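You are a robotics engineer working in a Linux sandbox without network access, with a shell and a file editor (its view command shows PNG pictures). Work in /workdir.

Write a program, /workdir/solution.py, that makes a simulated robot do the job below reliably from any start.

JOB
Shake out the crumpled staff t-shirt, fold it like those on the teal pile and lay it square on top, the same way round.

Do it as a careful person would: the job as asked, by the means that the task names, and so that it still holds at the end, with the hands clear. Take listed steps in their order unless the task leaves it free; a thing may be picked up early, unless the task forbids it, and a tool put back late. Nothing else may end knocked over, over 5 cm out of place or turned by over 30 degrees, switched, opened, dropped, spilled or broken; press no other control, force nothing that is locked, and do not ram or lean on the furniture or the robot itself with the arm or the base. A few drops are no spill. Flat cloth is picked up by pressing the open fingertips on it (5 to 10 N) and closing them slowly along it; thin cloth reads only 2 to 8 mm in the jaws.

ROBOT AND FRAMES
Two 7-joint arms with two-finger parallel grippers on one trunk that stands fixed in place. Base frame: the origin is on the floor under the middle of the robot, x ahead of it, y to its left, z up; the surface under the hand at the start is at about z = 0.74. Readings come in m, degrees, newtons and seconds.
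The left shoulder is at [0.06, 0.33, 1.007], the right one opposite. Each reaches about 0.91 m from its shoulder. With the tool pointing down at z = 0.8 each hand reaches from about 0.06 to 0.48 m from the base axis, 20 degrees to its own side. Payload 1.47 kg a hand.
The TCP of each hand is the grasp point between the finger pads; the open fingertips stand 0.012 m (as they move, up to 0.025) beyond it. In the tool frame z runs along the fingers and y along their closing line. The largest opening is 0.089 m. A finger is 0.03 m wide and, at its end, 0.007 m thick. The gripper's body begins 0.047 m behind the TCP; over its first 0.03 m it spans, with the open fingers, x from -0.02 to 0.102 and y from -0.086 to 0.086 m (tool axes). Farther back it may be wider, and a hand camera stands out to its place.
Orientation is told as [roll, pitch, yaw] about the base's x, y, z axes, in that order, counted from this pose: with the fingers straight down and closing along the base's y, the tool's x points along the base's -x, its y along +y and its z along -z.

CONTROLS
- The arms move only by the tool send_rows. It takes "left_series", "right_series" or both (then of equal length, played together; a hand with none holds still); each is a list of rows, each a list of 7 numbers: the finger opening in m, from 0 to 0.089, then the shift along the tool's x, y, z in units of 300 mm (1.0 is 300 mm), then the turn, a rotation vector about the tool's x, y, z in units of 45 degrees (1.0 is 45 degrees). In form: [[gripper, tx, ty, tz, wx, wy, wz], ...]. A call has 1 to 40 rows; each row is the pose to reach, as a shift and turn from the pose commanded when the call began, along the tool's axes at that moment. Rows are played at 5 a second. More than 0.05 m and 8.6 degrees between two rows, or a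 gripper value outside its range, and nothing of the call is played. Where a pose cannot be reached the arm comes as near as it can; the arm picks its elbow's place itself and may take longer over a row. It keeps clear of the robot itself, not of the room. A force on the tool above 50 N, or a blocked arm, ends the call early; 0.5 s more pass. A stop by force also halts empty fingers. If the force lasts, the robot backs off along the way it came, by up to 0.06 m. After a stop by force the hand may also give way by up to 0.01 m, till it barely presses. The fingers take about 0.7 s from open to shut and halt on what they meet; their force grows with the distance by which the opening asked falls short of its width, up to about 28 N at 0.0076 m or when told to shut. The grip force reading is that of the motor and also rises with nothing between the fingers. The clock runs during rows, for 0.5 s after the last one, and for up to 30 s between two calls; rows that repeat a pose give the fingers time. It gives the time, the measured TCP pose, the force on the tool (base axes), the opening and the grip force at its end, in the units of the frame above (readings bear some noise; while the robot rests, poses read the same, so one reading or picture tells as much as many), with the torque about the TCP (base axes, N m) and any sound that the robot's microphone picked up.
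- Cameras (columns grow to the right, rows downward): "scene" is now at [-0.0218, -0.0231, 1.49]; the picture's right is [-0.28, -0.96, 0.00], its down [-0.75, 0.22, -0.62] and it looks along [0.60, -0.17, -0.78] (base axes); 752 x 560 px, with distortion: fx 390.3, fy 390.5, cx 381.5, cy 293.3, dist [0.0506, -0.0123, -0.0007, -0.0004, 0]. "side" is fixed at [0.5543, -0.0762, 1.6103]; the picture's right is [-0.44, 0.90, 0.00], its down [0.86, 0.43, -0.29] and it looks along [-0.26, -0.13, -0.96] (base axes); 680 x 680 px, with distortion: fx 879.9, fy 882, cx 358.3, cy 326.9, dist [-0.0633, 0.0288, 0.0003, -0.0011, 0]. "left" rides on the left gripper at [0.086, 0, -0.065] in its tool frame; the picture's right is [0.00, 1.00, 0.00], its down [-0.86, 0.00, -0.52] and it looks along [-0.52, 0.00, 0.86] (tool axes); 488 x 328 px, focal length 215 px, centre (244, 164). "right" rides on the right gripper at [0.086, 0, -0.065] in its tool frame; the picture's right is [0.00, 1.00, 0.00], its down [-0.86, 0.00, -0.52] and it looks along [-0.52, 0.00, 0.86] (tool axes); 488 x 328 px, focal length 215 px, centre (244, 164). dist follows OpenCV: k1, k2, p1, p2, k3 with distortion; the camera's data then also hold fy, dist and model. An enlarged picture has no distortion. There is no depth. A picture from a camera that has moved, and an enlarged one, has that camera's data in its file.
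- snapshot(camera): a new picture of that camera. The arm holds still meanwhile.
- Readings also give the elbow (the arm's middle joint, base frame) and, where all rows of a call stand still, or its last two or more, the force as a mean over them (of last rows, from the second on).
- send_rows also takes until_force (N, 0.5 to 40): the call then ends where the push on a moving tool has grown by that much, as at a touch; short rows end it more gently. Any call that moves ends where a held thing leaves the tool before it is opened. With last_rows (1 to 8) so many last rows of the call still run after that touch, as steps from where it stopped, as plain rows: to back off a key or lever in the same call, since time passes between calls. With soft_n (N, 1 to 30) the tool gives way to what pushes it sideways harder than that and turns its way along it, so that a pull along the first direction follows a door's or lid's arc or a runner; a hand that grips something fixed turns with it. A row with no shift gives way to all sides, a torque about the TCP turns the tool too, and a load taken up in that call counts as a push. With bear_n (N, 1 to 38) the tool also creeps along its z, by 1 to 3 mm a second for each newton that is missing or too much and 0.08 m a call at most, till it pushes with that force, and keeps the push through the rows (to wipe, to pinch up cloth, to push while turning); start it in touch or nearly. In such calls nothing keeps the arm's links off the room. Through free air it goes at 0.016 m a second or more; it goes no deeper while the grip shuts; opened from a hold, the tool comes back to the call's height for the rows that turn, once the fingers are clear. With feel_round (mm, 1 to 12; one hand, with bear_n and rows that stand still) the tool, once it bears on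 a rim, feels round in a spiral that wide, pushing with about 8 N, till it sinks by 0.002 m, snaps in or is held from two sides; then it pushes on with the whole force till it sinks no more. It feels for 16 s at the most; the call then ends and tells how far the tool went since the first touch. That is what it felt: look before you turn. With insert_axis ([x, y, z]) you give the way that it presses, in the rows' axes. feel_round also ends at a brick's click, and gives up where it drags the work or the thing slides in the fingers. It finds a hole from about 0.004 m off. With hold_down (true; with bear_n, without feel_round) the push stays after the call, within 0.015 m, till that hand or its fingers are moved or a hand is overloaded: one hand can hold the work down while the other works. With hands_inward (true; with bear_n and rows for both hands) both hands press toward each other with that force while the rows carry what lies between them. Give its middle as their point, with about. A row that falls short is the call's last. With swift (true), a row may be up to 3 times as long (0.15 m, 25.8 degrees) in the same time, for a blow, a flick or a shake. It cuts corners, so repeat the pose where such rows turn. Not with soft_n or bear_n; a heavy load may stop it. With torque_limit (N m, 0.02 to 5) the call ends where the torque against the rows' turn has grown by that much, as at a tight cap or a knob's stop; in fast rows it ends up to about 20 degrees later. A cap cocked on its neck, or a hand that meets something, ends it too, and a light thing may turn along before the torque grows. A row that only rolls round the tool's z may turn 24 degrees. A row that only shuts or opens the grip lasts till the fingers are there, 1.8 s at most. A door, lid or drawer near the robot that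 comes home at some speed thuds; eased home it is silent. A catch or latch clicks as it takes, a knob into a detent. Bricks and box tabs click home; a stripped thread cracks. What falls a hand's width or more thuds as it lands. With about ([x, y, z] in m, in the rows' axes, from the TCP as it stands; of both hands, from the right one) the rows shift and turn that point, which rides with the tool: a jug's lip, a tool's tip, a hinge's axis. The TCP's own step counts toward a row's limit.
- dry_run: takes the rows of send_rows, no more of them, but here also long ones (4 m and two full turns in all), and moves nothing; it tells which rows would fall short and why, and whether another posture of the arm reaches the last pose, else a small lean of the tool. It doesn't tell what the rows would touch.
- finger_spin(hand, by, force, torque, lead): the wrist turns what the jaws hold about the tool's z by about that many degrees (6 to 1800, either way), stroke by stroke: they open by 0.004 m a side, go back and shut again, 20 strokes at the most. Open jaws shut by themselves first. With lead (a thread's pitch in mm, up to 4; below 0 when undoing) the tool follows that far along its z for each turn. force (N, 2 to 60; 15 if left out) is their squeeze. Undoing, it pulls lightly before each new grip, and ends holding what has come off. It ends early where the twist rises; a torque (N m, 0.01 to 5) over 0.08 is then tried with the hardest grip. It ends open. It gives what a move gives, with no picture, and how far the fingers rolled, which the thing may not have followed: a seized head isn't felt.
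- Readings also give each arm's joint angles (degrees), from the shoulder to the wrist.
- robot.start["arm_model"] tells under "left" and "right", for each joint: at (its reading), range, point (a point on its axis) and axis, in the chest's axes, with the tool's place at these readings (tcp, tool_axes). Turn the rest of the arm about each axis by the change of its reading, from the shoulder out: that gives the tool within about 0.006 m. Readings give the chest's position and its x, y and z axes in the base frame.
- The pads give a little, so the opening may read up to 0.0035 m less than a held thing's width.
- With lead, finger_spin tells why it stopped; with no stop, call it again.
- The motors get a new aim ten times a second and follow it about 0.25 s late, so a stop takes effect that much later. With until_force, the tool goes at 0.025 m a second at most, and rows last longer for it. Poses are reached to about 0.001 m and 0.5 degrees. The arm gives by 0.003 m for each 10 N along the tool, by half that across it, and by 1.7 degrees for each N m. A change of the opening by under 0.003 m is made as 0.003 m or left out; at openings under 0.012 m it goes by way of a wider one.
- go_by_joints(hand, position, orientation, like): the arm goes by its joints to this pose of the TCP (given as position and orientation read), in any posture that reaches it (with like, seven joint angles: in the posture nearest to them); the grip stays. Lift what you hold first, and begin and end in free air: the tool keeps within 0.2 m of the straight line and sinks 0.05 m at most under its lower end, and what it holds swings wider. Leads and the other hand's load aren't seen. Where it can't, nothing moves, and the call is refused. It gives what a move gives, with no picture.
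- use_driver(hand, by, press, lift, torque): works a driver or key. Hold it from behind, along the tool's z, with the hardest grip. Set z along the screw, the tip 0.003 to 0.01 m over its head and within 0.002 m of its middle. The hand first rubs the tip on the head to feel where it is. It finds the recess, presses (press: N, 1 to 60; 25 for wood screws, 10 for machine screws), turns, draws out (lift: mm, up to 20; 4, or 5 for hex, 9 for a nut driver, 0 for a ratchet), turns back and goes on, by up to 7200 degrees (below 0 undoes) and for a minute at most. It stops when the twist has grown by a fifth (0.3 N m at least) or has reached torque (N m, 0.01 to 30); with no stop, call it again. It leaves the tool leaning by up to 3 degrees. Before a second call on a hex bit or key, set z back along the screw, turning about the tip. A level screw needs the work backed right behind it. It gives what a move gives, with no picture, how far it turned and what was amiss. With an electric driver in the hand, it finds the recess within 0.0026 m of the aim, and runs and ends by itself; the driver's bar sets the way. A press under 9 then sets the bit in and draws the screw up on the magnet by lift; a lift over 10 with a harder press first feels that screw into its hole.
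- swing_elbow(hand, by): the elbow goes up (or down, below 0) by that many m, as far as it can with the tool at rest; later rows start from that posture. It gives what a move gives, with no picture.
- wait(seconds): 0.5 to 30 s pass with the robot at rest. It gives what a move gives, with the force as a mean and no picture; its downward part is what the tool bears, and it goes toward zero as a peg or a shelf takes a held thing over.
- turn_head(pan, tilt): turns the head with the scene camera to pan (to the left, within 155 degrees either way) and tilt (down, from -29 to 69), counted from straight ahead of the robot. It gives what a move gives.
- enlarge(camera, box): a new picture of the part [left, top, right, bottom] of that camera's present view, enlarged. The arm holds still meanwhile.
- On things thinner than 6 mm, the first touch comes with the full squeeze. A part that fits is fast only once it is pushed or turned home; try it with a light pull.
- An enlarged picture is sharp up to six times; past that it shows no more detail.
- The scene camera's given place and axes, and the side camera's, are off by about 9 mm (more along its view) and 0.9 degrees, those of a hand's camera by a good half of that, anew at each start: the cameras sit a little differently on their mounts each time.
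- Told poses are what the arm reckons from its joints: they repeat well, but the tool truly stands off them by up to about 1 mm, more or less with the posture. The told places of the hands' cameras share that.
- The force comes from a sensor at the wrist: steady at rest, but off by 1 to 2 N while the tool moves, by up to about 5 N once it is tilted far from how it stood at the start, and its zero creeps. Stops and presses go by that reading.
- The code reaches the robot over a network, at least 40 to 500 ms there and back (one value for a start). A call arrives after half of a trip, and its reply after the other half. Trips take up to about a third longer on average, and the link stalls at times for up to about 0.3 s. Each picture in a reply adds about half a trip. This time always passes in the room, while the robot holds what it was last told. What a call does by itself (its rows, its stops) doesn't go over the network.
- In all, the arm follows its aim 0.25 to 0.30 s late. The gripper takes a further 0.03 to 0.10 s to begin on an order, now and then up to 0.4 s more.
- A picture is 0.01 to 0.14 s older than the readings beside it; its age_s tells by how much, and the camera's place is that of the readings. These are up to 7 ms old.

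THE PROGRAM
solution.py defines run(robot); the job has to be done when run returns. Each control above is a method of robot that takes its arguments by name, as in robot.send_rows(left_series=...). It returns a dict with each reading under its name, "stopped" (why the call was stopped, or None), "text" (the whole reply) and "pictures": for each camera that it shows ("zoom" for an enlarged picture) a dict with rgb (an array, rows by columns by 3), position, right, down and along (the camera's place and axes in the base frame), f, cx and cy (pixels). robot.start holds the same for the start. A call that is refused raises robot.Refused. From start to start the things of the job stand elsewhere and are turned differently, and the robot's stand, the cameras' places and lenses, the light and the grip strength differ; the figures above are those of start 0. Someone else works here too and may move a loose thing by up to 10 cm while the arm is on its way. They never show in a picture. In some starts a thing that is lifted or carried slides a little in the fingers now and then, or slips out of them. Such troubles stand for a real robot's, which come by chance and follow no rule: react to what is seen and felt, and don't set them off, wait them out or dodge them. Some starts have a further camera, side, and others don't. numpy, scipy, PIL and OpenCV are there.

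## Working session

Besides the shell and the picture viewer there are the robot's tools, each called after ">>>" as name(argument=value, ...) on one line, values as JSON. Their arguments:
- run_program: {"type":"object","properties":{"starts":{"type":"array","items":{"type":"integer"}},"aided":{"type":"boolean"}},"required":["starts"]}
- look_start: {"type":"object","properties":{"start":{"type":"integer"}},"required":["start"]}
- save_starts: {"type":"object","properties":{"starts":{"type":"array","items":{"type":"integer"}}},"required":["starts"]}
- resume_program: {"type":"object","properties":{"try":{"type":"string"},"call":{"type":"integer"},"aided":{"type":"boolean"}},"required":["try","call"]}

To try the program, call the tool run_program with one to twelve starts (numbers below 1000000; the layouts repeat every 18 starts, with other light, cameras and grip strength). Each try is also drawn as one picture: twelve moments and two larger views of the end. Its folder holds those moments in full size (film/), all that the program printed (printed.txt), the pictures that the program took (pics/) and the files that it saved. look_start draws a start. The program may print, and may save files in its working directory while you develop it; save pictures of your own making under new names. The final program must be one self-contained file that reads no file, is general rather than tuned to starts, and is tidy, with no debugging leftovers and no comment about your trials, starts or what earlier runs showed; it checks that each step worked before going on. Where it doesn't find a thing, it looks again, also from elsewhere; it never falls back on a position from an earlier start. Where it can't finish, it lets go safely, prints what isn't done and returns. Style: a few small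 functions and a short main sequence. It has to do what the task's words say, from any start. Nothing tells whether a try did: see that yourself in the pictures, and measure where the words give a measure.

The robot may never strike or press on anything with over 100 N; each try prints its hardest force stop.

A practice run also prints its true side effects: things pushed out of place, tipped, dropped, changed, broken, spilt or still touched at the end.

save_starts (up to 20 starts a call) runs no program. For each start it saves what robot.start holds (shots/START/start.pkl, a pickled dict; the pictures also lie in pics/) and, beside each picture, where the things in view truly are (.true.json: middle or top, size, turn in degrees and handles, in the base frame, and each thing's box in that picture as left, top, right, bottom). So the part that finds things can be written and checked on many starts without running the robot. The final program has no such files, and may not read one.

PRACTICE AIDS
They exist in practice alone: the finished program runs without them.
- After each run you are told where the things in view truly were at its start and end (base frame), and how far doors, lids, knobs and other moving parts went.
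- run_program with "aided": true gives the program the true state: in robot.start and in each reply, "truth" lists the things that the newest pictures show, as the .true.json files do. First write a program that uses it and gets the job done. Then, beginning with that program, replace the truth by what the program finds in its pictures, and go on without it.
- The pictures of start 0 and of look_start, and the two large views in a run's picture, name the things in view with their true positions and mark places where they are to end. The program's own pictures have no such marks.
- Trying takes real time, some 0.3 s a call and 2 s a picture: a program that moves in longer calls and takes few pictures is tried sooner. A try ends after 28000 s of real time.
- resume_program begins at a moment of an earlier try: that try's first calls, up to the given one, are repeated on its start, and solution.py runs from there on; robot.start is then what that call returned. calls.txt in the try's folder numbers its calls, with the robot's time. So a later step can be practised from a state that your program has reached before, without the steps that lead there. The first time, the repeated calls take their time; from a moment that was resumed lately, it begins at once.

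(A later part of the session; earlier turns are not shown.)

View /workdir/dev/m1.png

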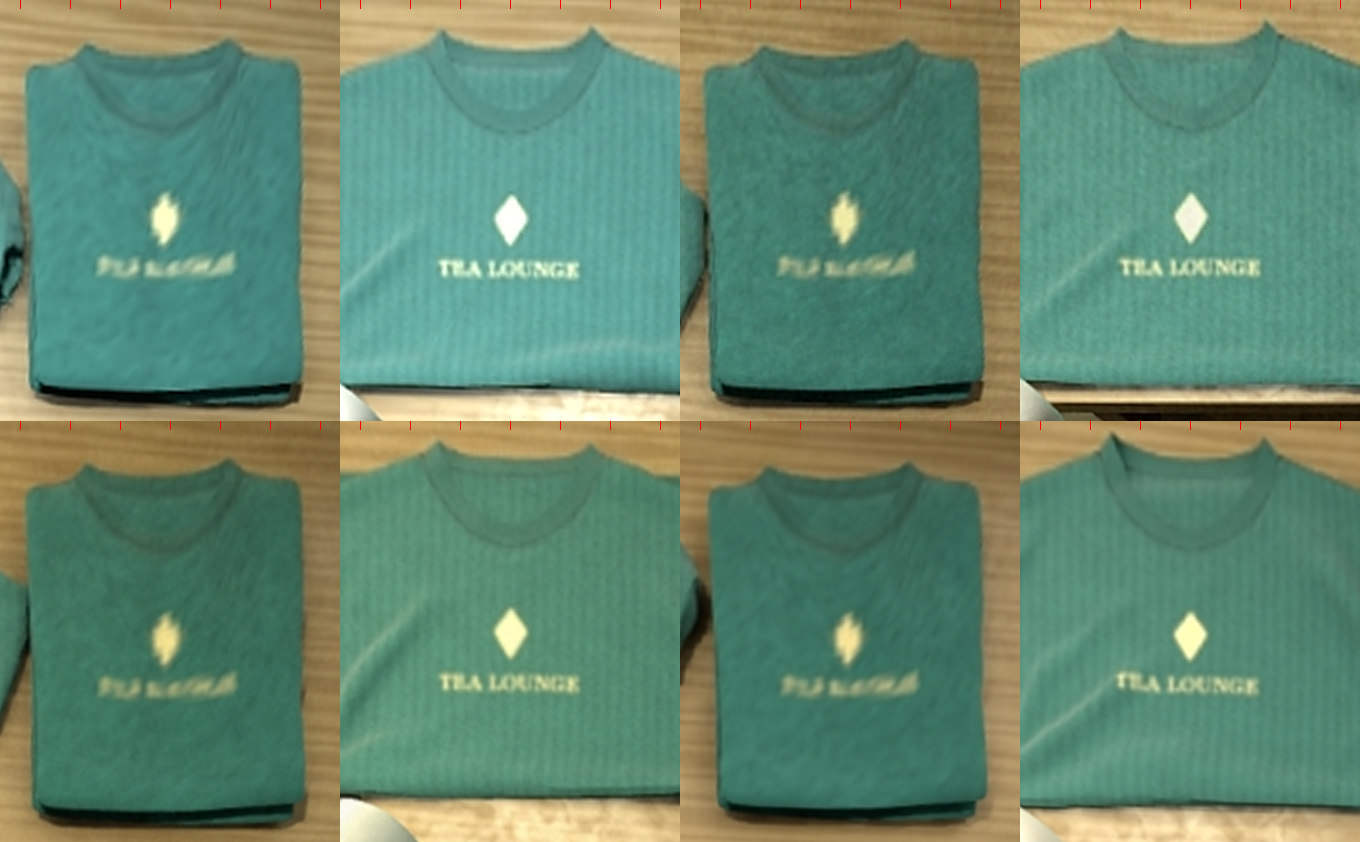

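View /workdir/dev/m2.png

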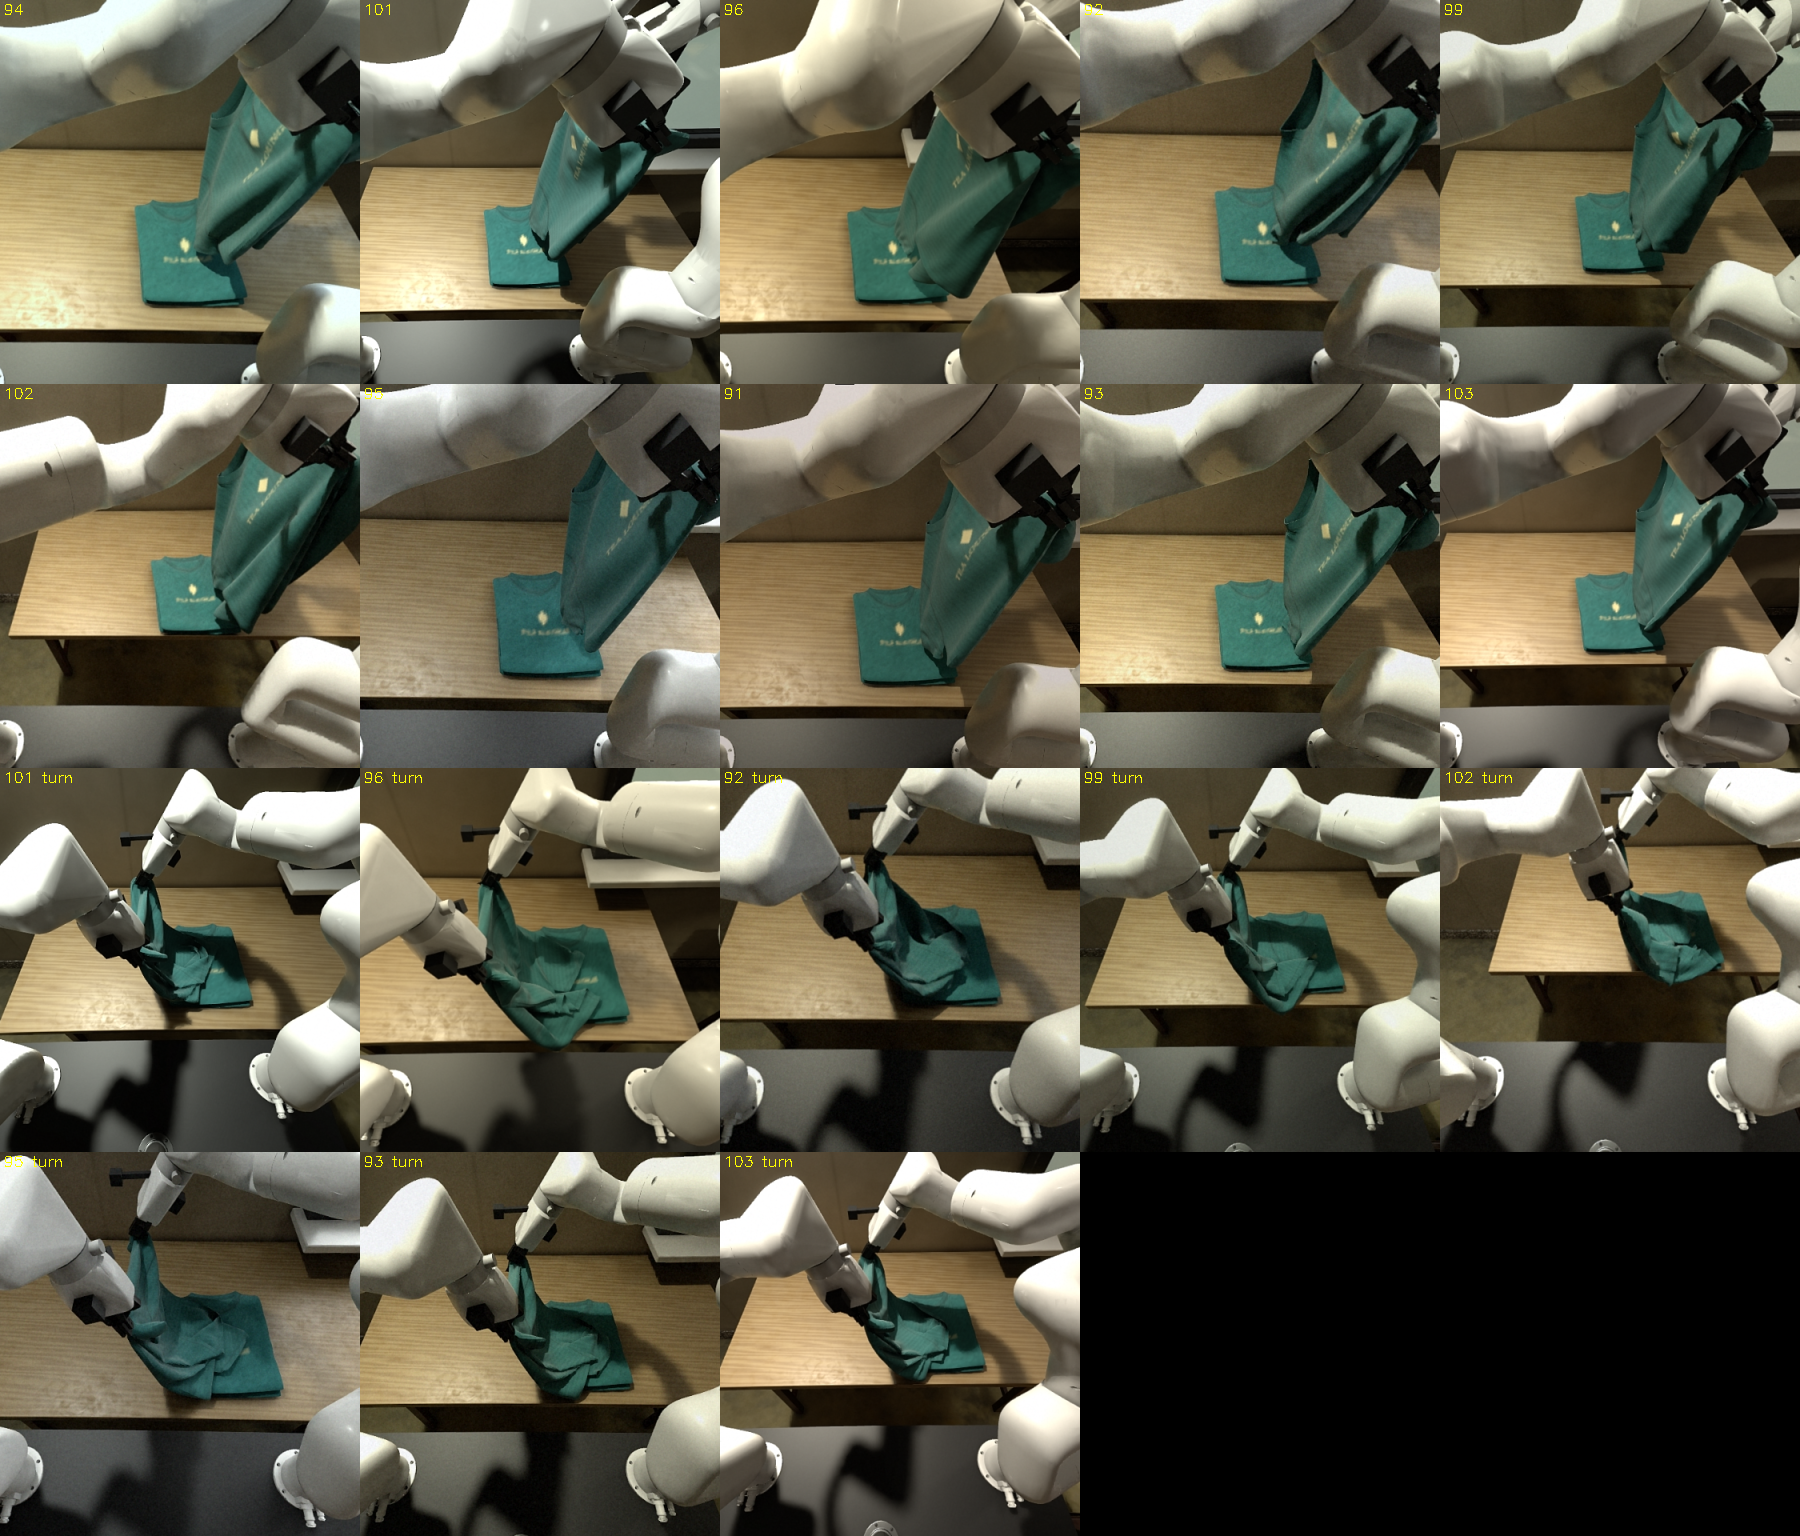

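```bash
cd /workdir && wc -l dev/*.py && cat dev/head.py dev/see.py
```

```text
    28 dev/dbg.py
    17 dev/e1.py
    22 dev/e10.py
    21 dev/e11.py
    43 dev/e2.py
    62 dev/e3.py
    72 dev/e4.py
    10 dev/e5.py
    16 dev/e6.py
    15 dev/e7.py
    16 dev/e8.py
    18 dev/e9.py
    28 dev/fake.py
    33 dev/fake2.py
    13 dev/fin.py
    28 dev/geo.py
    16 dev/hchk.py
    11 dev/head.py
    18 dev/hf.py
    28 dev/k1.py
    26 dev/kv.py
    21 dev/lays.py
    16 dev/lib.py
    62 dev/lib0.py
   116 dev/lib1.py
    14 dev/mont.py
   176 dev/rig.py
   122 dev/rig_old.py
   188 dev/see.py
   126 dev/see_old.py
   355 dev/steps.py
   256 dev/steps12.py
   269 dev/steps13.py
   320 dev/steps14.py
   216 dev/steps5.py
   231 dev/steps6.py
    26 dev/t1.py
    14 dev/tops.py
  3069 total
import cv2
import numpy as np
from scipy import interpolate, ndimage, optimize
from scipy.spatial.transform import Rotation as Rot, Slerp

HANDS = ("left", "right")
SIDE = {"left": 1, "right": -1}
SHOULDER = {hand: np.array([0.06, 0.33 * SIDE[hand], 1.007]) for hand in HANDS}
DOWN = Rot.from_matrix(np.diag([-1.0, 1.0, -1.0]))
ARM_LENGTH, WRIST_OFFSET, WRIST_LENGTH, FINGERTIP = 0.635, 0.076, 0.247, 0.024
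TABLE_Z = 0.74

# ---------------------------------------------------------------- seeing
CELL = 0.002
MAP_X, MAP_Y = np.meshgrid(np.arange(0.1, 1.15, CELL), np.arange(-0.95, 0.95, CELL), indexing="ij")
HALF_OUTLINE = np.array([(0, 0.017), (0.04, 0.013), (0.076, 0.0), (0.096, 0.023), (0.203, 0.061),
                         (0.367, 0.178), (0.285, 0.305), (0.239, 0.284), (0.239, 0.695)])


def project(pic, points):
    d = np.asarray(points) - pic["position"]
    depth = np.maximum(d @ pic["along"], 1e-3)
    x, y = d @ pic["right"] / depth, d @ pic["down"] / depth
    if pic.get("dist") is not None:
        k1, k2, p1, p2, k3 = pic["dist"]
        r2 = np.minimum(x * x + y * y, 3)
        k = 1 + r2 * (k1 + r2 * (k2 + r2 * k3))
        x, y = x * k + 2 * p1 * x * y + p2 * (r2 + 2 * x * x), y * k + 2 * p2 * x * y + p1 * (r2 + 2 * y * y)
    return np.stack([pic["f"] * x + pic["cx"], pic.get("fy", pic["f"]) * y + pic["cy"]], -1)


def corrected(pic, error):
    axes = np.stack([pic["right"], pic["down"], pic["along"]], 1)
    right, down, along = (axes @ Rot.from_rotvec(error[3:]).as_matrix()).T
    return dict(pic, position=pic["position"] + axes @ error[:3], right=right, down=down, along=along)


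def top_view(pic, z):
    uv = project(pic, np.stack([MAP_X, MAP_Y, np.full_like(MAP_X, z)], -1)).astype(np.float32)
    return cv2.remap(np.ascontiguousarray(pic["rgb"]), uv, None, cv2.INTER_LINEAR).astype(np.float32)


def tint(rgb):
    rgb = cv2.GaussianBlur(rgb.astype(np.float32), (0, 0), 0.8)
    return (rgb[..., 1] - rgb[..., 0]) / (rgb[..., 1] + rgb[..., 0] + 20)


def places(mask):
    return np.stack([MAP_X[mask], MAP_Y[mask]], 1)


def sample(image, points):
    points = np.asarray(points)
    index = [(points[..., 0] - MAP_X[0, 0]) / CELL, (points[..., 1] - MAP_Y[0, 0]) / CELL]
    return ndimage.map_coordinates(image, np.reshape(index, (2, -1)), float, order=1, mode="nearest").reshape(points.shape[:-1])


def signed_distance(mask):
    return (ndimage.distance_transform_edt(~mask) - ndimage.distance_transform_edt(mask) + mask - 0.5) * CELL


def blobs(mask, least):
    labels, n = ndimage.label(ndimage.binary_opening(mask, iterations=1))
    sizes = np.bincount(labels.ravel())[1:] * CELL ** 2
    return [ndimage.binary_fill_holes(labels == i + 1) for i in np.argsort(-sizes) if sizes[i] > least]


def unit(degrees):
    return np.stack([np.cos(np.radians(degrees)), np.sin(np.radians(degrees))], -1)


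def heading(v):
    return np.degrees(np.arctan2(v[1], v[0]))


def on_table(frame, uv):
    """frame = (x, y, heading of v); u points 90 degrees to the left of v."""
    frame, uv = np.asarray(frame), np.asarray(uv, float)
    return frame[..., :2] + uv[..., :1] * unit(frame[..., 2] + 90) + uv[..., 1:] * unit(frame[..., 2])


def in_frame(frame, points):
    return (points - frame[:2]) @ np.stack([unit(frame[2] + 90), unit(frame[2])], 1)


def outline():
    """Points round the flat shirt, 5 mm apart, and their outward normals."""
    corners = np.vstack([HALF_OUTLINE, HALF_OUTLINE[::-1] * (-1, 1)])
    points, normals = [], []
    for a, b in zip(corners, corners[1:]):
        length = np.linalg.norm(b - a)
        for share in np.arange(0.0025, length, 0.005) / length:
            points.append(a + share * (b - a))
            normals.append(unit(heading(b - a) - 90))
    return np.array(points), np.array(normals)


EDGE, NORMAL = outline()
U, V = EDGE.T


def edge_gaps(distance, frames, part):
    """How far each point of a part of the outline lies from a like-facing edge of the cloth."""
    frames = np.asarray(frames)[..., None, :]
    on, inside, outside = (sample(distance, on_table(frames, EDGE[part] + out * NORMAL[part])) - out for out in (0, -0.02, 0.02))
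    return abs(on) + 0.3 * np.maximum(inside, 0) + 0.3 * np.maximum(-outside, 0)


def refine(distance, frame, part):
    def miss(step):
        return np.r_[np.minimum(edge_gaps(distance, frame + step * (1, 1, 100), part), 0.025), 0.1 * step]
    def slope(step):
        return np.stack([miss(step + e) - miss(step - e) for e in 0.0005 * np.eye(3)], 1) / 0.001
    fit = optimize.least_squares(miss, np.zeros(3), slope, loss="cauchy", f_scale=0.005, x_scale=0.01, max_nfev=20)
    return frame + fit.x * (1, 1, 100)


def fit_part(mask, anchor, part, headings):
    """The frame, with a point of the outline on the cloth's edge, in which a part of the outline fits best."""
    distance = signed_distance(mask)
    rim = places(mask & ~ndimage.binary_erosion(mask))
    rim = rim[np.unique(np.round(rim / 0.008), axis=0, return_index=True)[1]]
    frames = np.array([(*(point - anchor * unit(turn)), turn) for point in rim for turn in headings])
    rough = np.minimum(edge_gaps(distance, frames, np.flatnonzero(part)[::4]), 0.02).mean(1)
    fits = [refine(distance, frame, part) for frame in frames[np.argsort(rough)[:30]]]
    gaps = np.minimum(edge_gaps(distance, fits, part), 0.03).mean(1)
    return fits[np.argmin(gaps)], gaps.min()


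def run_of(mask, start, direction):
    """How far a mask reaches from a point in a direction."""
    steps = np.arange(0, 0.7, 0.0005)
    return steps[np.argmin(sample(mask, start + steps[:, None] * unit(direction)) > 0.5)]


def table_edges(pic, inside):
    """Near, far and left edge of the table top round a point on it."""
    view = top_view(pic, TABLE_Z)
    bare = ndimage.binary_erosion(tint(view) < 0.04, iterations=5) & view.any(2)
    light = np.where(bare, np.log(view.sum(2) + 30), np.nan)
    i, j = ((inside - (MAP_X[0, 0], MAP_Y[0, 0])) / CELL).astype(int)

    def run_length(strip):
        fall = np.ma.median(np.ma.masked_invalid(strip[:-6] - strip[6:]), axis=1).filled(0)
        return CELL * (np.argmax(fall > 0.5 * fall.max()) + 5)
    across = light[:, j - 150:j + 150]
    near, far = inside[0] - run_length(across[i::-1]), inside[0] + run_length(across[i:])
    along = light[(MAP_X[:, 0] > near + 0.1) & (MAP_X[:, 0] < far - 0.1), j:]
    return near, far, inside[1] + run_length(along.T)


def side_of(mask, middle, direction, half):
    """Distance from a point to the straight side of a mask that faces a direction, and the way it truly faces."""
    across = np.linspace(-half, half, 16)
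    reach = np.array([run_of(mask, middle + offset * unit(direction + 90), direction) for offset in across])
    return np.median(reach), direction - np.degrees(np.arctan(np.median(reach[8:] - reach[:8]) / (across[8] - across[0])))


def pile_top(pic, z, frame, size=None):
    """Frame (v toward the robot) and size of the pile's top. With the size known, its left side may be covered."""
    mask = ndimage.binary_fill_holes(tint(top_view(pic, z)) > 0.06)
    shrink = (pic["position"][2] - z) / (pic["position"][2] - TABLE_Z)
    for _ in range(3):
        sides = [side_of(mask, frame[:2], frame[2] + turn, half) for turn, half in ((-90, 0.12), (90, 0.12), (180, 0.09), (0, 0.09))]
        edges = np.array([-1, 1, -1, 1]) * [reach for reach, _ in sides]
        foot = (edges - (1 - shrink) * in_frame(frame, pic["position"][:2]).repeat(2)) / shrink
        left, right, far, near = np.where(abs(foot) < abs(edges), foot, edges)
        left = left if size is None else right - size[0]
        frame = np.r_[on_table(frame, ((left + right) / 2, (far + near) / 2)), sides[1][1] - 90]
    return frame, np.array([right - left, near - far])


def finger_offset(pic, tcp, axes, opening):
    """Where the fingertips are seen in an enlarged picture, less where they should be, in pixels; and how clearly."""
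    tip = 0.012 - 0.042 + np.sqrt(0.055 ** 2 - (opening / 2 - 0.009) ** 2) - 0.001
    grey = np.log(cv2.GaussianBlur(pic["rgb"].astype(np.float32).mean(2), (0, 0), 1) + 25)
    shapes = []
    for length in (0.02, 0.035):
        shape = np.zeros(grey.shape, np.uint8)
        for side in (1, -1):
            box = [(x, side * (opening / 2 + y), tip - z) for x in (-0.015, 0.015) for y in (0, 0.007) for z in (0, length)]
            cv2.fillConvexPoly(shape, cv2.convexHull(np.round(project(pic, tcp + box @ axes.T)).astype(np.int32)), 1)
        shapes.append(shape)
    disc = cv2.getStructuringElement(cv2.MORPH_ELLIPSE, (11, 11))
    outside = (cv2.dilate(shapes[0], disc) > shapes[1]).astype(np.float32)
    inside = (shapes[0] > cv2.erode(shapes[1], disc)).astype(np.float32)
    x, y, w, h = cv2.boundingRect((outside + inside).astype(np.uint8))
    kernel = (outside / outside.sum() - inside / inside.sum())[y:y + h, x:x + w]
    _, contrast, _, at = cv2.minMaxLoc(cv2.matchTemplate(grey, kernel, cv2.TM_CCORR))
    return np.subtract(at, (x, y)), contrast


def camera_error(sightings):
    """Shift and turn of the head camera on its mount, from (picture, point, pixel) triples."""
    def miss(error):
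        off = [(project(corrected(pic, error), point) - pixel) / pic["f"] / 0.0015 for pic, point, pixel in sightings]
        return np.r_[np.ravel(off), error / [0.009, 0.009, 0.015, 0.016, 0.016, 0.016]]
    fit = optimize.least_squares(miss, np.zeros(6), loss="soft_l1", x_scale=0.01)
    return fit.x, abs(fit.fun[:-6]).max()
```

```bash
cd /workdir && cat dev/rig.py dev/dbg.py dev/e11.py
```

```text
# ---------------------------------------------------------------- moving
class Setback(Exception):
    """A step did not work; choosers may say where to take the shirt next."""

    def __init__(self, reason, choosers=None):
        super().__init__(reason)
        self.choosers = choosers


def bearing(hand, point):
    return heading(np.asarray(point)[:2] - SHOULDER[hand][:2])


def lean_for(hand, tip, fingers=(0, 0, -1)):
    """Least outward lean of the fingers with which the arm reaches a fingertip point, and how far it then falls short."""
    leans = Rot.from_rotvec(np.outer(np.radians(np.arange(0, 130, 0.25)), [*unit(bearing(hand, tip) - 90), 0]))
    z = leans.apply(fingers)
    to_shoulder = SHOULDER[hand] - (tip - (WRIST_LENGTH + FINGERTIP) * z)
    along = (to_shoulder * z).sum(1)
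    stretch = np.hypot(along, np.linalg.norm(to_shoulder - along[:, None] * z, axis=1) - WRIST_OFFSET)
    limit = max(np.interp(tip[2], [0.8, 1.1], [ARM_LENGTH, ARM_LENGTH - 0.045]), stretch.min() + 0.012)
    best = np.argmax(stretch <= limit)
    return leans[best], stretch[best] - ARM_LENGTH


def lean_aside(hand, point, forward=0):
    """Least sideways lean of the fingers with which the arm reaches a point on the table."""
    for aside in np.arange(0, 46, 3) * np.sign(point[1] - SHOULDER[hand][1]):
        fingers = Rot.from_rotvec([aside, -forward, 0], degrees=True).apply([0, 0, -1])
        if lean_for(hand, np.r_[point, TABLE_Z], fingers)[0].magnitude() < 0.02:
            break
    return aside


def tool_pose(hand, state):
    axes = Rot.from_rotvec([state[6], -state[5], 0], degrees=True) * Rot.from_euler("z", state[3], degrees=True) * DOWN
    axes = lean_for(hand, state[:3], axes.apply([0, 0, 1]))[0] * axes
    return state[:3] - axes.apply([0, 0, FINGERTIP]), axes


class Rig:
    """The robot, steered by a state (fingertip x, y, z, yaw, opening, lean to x, lean to y) for each hand."""

    def __init__(self, robot):
        self.robot, self.reading = robot, robot.start
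        self.state = {}
        self.camera_error = np.zeros(6)

    def call(self, name, **arguments):
        reply = getattr(self.robot, name)(**arguments)
        if "left_position" in reply:
            self.reading = reply
        return reply

    def pose(self, hand):
        turn = Rot.from_euler("xyz", self.reading[hand + "_orientation"], degrees=True)
        return np.array(self.reading[hand + "_position"]), turn * DOWN

    def tip(self, hand):
        tcp, axes = self.pose(hand)
        return tcp + axes.apply([0, 0, FINGERTIP])

    def span(self):
        return np.linalg.norm(self.tip("left") - self.tip("right"))

    def holds(self, hand):
        return self.state[hand][4] == 0 and self.reading[hand + "_opening"] >= 0.001

    def play(self, paths, **options):
        """Send absolute poses (tcp, axes, opening); True if a touch that was asked for ended them."""
        for first in range(0, len(next(iter(paths.values()))), 40):
            series = {}
            for hand, path in paths.items():
                origin, axes = self.pose(hand)
                series[hand + "_series"] = [
                    [float(opening), *(axes.inv().apply(tcp - origin) / 0.3).tolist(),
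                     *((axes.inv() * turn).as_rotvec() / (np.pi / 4)).tolist()]
                    for tcp, turn, opening in path[first:first + 40]]
            stopped = self.call("send_rows", **series, **options)["stopped"]
            for hand, path in paths.items():
                goal, _, opening = path[first:first + 40][-1]
                if opening == 0 and self.reading[hand + "_opening"] < 0.001:
                    stopped = f"the {hand} hand holds no cloth"
                elif not stopped and "bear_n" not in options and np.linalg.norm(self.pose(hand)[0] - goal) > 0.025:
                    stopped = f"the {hand} hand fell short"
            if stopped:
                for hand in paths:
                    self.state[hand][:3] = self.tip(hand)
                if "until_force" not in options or "as was asked" not in stopped:
                    raise Setback(stopped)
                return True
        return False

    def move(self, ways, step=0.046, hold=0, **options):
        """Go through waypoints in straight lines, the hands in step. None or a short waypoint keeps a value."""
        paths = {hand: [(*self.pose(hand), self.state[hand][4])] for hand in ways}
        for leg, length in enumerate(np.broadcast_to(step, max(map(len, ways.values())))):
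            ends = {}
            for hand, way in ways.items():
                goal = list(way[min(leg, len(way) - 1)]) + [None] * 7
                ends[hand] = np.array([old if new is None else new for old, new in zip(self.state[hand], goal)])
            rows = self.rows_between(ends, {hand: path[-1] for hand, path in paths.items()}, length, options.get("swift"))
            for hand in ways:
                paths[hand] += rows[hand]
            self.state.update(ends)
        return self.play({hand: path[1:] + path[-1:] * hold for hand, path in paths.items()}, **options)

    def rows_between(self, ends, firsts, step, swift):
        """Poses from the present states to the ends, spaced evenly within the limits of a row."""
        share = np.linspace(0, 1, 41)
        curves, effort = {}, np.full(40, 1e-6)
        for hand, end in ends.items():
            states = np.linspace(self.state[hand], end, 41)
            poses = [firsts[hand][:2]] + [tool_pose(hand, state) for state in states[1:]]
            tcps, turns = np.array([p[0] for p in poses]), Rot.concatenate([p[1] for p in poses])
            curves[hand] = interpolate.interp1d(share, np.c_[tcps, states[:, 4]], axis=0), Slerp(share, turns)
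            effort = np.max([effort, np.linalg.norm(np.diff(tcps, axis=0), axis=1) / step,
                             (turns[:-1].inv() * turns[1:]).magnitude() / np.radians(23 if swift else 7.8)], 0)
        total = np.r_[0, np.cumsum(effort)]
        at = np.interp(np.linspace(0, total[-1], int(np.ceil(total[-1])) + 1)[1:], total, share)
        return {hand: [(line(t)[:3], turn(t), np.clip(line(t)[3], 0, 0.089)) for t in at]
                for hand, (line, turn) in curves.items()}

    def grip(self, hands, openings, sweep=None, **options):
        """Work the fingers; with sweep, each hand moves along it so that one finger stays in place."""
        paths, each = {}, openings
        for hand in hands:
            openings = each[hand] if isinstance(each, dict) else each
            (tcp, axes), shift = self.pose(hand), np.r_[sweep[hand], 0] if sweep else 0
            paths[hand] = [(tcp + shift * (openings[0] - opening) / 2, axes, opening) for opening in openings]
            self.state[hand][4] = openings[-1]
        self.play(paths, **options)
        for hand in hands:
            self.state[hand][:3] = self.tip(hand)

    def by_joints(self, hand, position, orientation, yaw):
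        """Go to a pose in the posture with the elbow upright."""
        side, turn = SIDE[hand], bearing(hand, position)
        self.call("go_by_joints", hand=hand, position=position, orientation=orientation,
                  like=[-side * turn, -33, 0, 125, 0, 90, side * (yaw - 180 - turn)])

    def home(self):
        for hand, side in SIDE.items():
            self.by_joints(hand, [0.35, 0.45 * side, 1.1], [0, 0, 180], 180)
            self.state[hand] = np.array([*self.tip(hand), 180, 0.089, 0, 0])

    def untwist(self, hands):
        """Bring an arm that has wound itself up back to its usual posture, if need be from nearer its shoulder."""
        for hand in hands:
            if abs(self.reading[hand + "_joint angles"][2]) < 20:
                continue
            state, pose = self.state[hand], (self.reading[hand + "_position"], self.reading[hand + "_orientation"])
            for last in (False, True):
                try:
                    self.by_joints(hand, *pose, state[3])
                    self.state[hand] = state
                    break
                except self.robot.Refused as reason:
                    log("untwist refused", hand, reason, self.reading[hand + "_joint angles"])
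                    back = (*(SHOULDER[hand][:2] + 0.34 * unit(bearing(hand, state))), 1.05, None, None, 0, 0)
                    self.move({hand: [state if last else back]})

    def park(self, hands=HANDS):
        self.move({hand: [(None, None, max(self.state[hand][2], 0.88)),
                          (max(self.state[hand][0], 0.35), None, max(self.state[hand][2], 0.92)),
                          (0.22, 0.6 * SIDE[hand], 1.08, 180 + 30 * SIDE[hand], 0.05, 0, 0)] for hand in hands})
        self.untwist(hands)

    def look(self):
        return corrected(self.call("snapshot", camera="scene")["pictures"]["scene"], self.camera_error)

    def zoom(self, pic, point, half_width):
        u, v = project(pic, point)
        box = [int(u - half_width), int(v - 0.75 * half_width), int(u + half_width), int(v + 0.75 * half_width)]
        return self.call("enlarge", camera="scene", box=box)["pictures"]["zoom"]

# ---- development logging
import time, pickle, traceback
LOG=open('log.txt','w')
def log(*a): print(*[np.round(x,3).tolist() if isinstance(x,(np.ndarray,float)) else x for x in a],file=LOG,flush=True)
_call=Rig.call; _T=[time.time(),0]
LIMIT=[1e9]
class TimeUp(Exception): pass
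def _dcall(s,name,**kw):
    if name=='snapshot' and s.reading['clock']>LIMIT[0]:
        LIMIT[0]=1e9; raise TimeUp()
    r=_call(s,name,**kw); _T[1]+=1; q=s.reading
    log(_T[1],name,q.get('clock'),'r%.0f'%(time.time()-_T[0]),*[f"| {h[0]} {np.round(s.tip(h),3).tolist()} F{q[h+'_force']} o{q[h+'_opening']}" for h in HANDS],(r.get('stopped') or '')[:90],'J',[int(x) for h in HANDS for x in q[h+'_joint angles'][:3]]); _T[0]=time.time()
    for l in r['text'].split('\n'):
        if 'short' in l or 'reach' in l: log('   !!',l,q['left_joint angles'],q['right_joint angles'])
    if r.get('truth'): s.truth=r['truth']
    if name=='snapshot' and r.get('truth'):
        for S in r['truth']:
            if 'staff' in S['name']: log('   TRUE',S['own_corners'],S['neck'],S['lies_open'],S['top_z'],'C',S['corners'],S['centre'])
            else: log('   OTHER',S['name'],S['centre'],S.get('yaw'))
    return r
Rig.call=_dcall
def keep(tag,pic):
    log('KEEP',tag); d=dict(pic); d['rgb']=cv2.imencode('.png',np.ascontiguousarray(pic['rgb']))[1]; pickle.dump(d,open(f'k{_T[1]:03d}_{tag}.pkl','wb')); return pic
HEAPS={(0.521, -0.181): 0, (0.449, 0.064): 1, (0.503, -0.037): 2, (0.511, -0.049): 3, (0.467, 0.002): 4, (0.495, 0.028): 5, (0.416, 0.263): 6, (0.506, -0.197): 7, (0.634, -0.169): 8, (0.536, -0.155): 9, (0.464, 0.168): 10, (0.472, -0.066): 11, (0.654, -0.165): 12, (0.557, -0.032): 13, (0.562, -0.162): 14, (0.597, -0.154): 15, (0.493, 0.122): 16, (0.632, -0.175): 17}
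def layout(robot):
    c=[x for x in robot.start['truth'] if 'staff' in x['name']][0]['centre'][:2]
    return min(HEAPS.items(),key=lambda kv:np.hypot(*np.subtract(kv[0],c)))[1]
def run(robot):
    g=Rig(robot); k=layout(robot); L=[4,11,6,16,2,9,8,12,5,1,3,13]; i=L.index(k)
    P=dict(turn=(0,-0.225,-0.25)[i%3],taut=i%2,drop=(0.015,0.035)[i//3%2],press=(0,10)[i//6],inset=0.005,mid=0.358,bite=0.048,pull=0.004,u=(0.138,0.12),end=0.121,dv=0.009)
    log(k,P)
    def shot(tag,ztag):
        pic=keep(tag,g.look()); keep(ztag,corrected(g.zoom(pic,[*sc.pile[:2],sc.top],115),g.camera_error))
    try:
        g.home(); g.call('turn_head',pan=0,tilt=56); calibrate(g,g.look()); g.park()
        sc=Scene(g); ch=ANY_TIP; LIMIT[0]=300
        for attempt in range(4):
            try:
                spread(g,sc,ch); fold_in_half(g,sc,P); half_frame(sc,keep('half',g.look()))
                slide_pile(g,sc,sc.work); sc.find_pile(g.look())
                fold_sides(g,sc,take_side_line(g,sc,P),P); shot('done','dz')
                return
                ch=ANY_TIP
            except Setback as e:
                log('SETBACK',e); keep('exc',g.look()); ch=e.choosers or ANY_TIP
            ch=clear_up(g,sc,ch)
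    except Exception as e:
        log(traceback.format_exc()); print('EXC',repr(e)[:150]); keep('exc',g.look())
```

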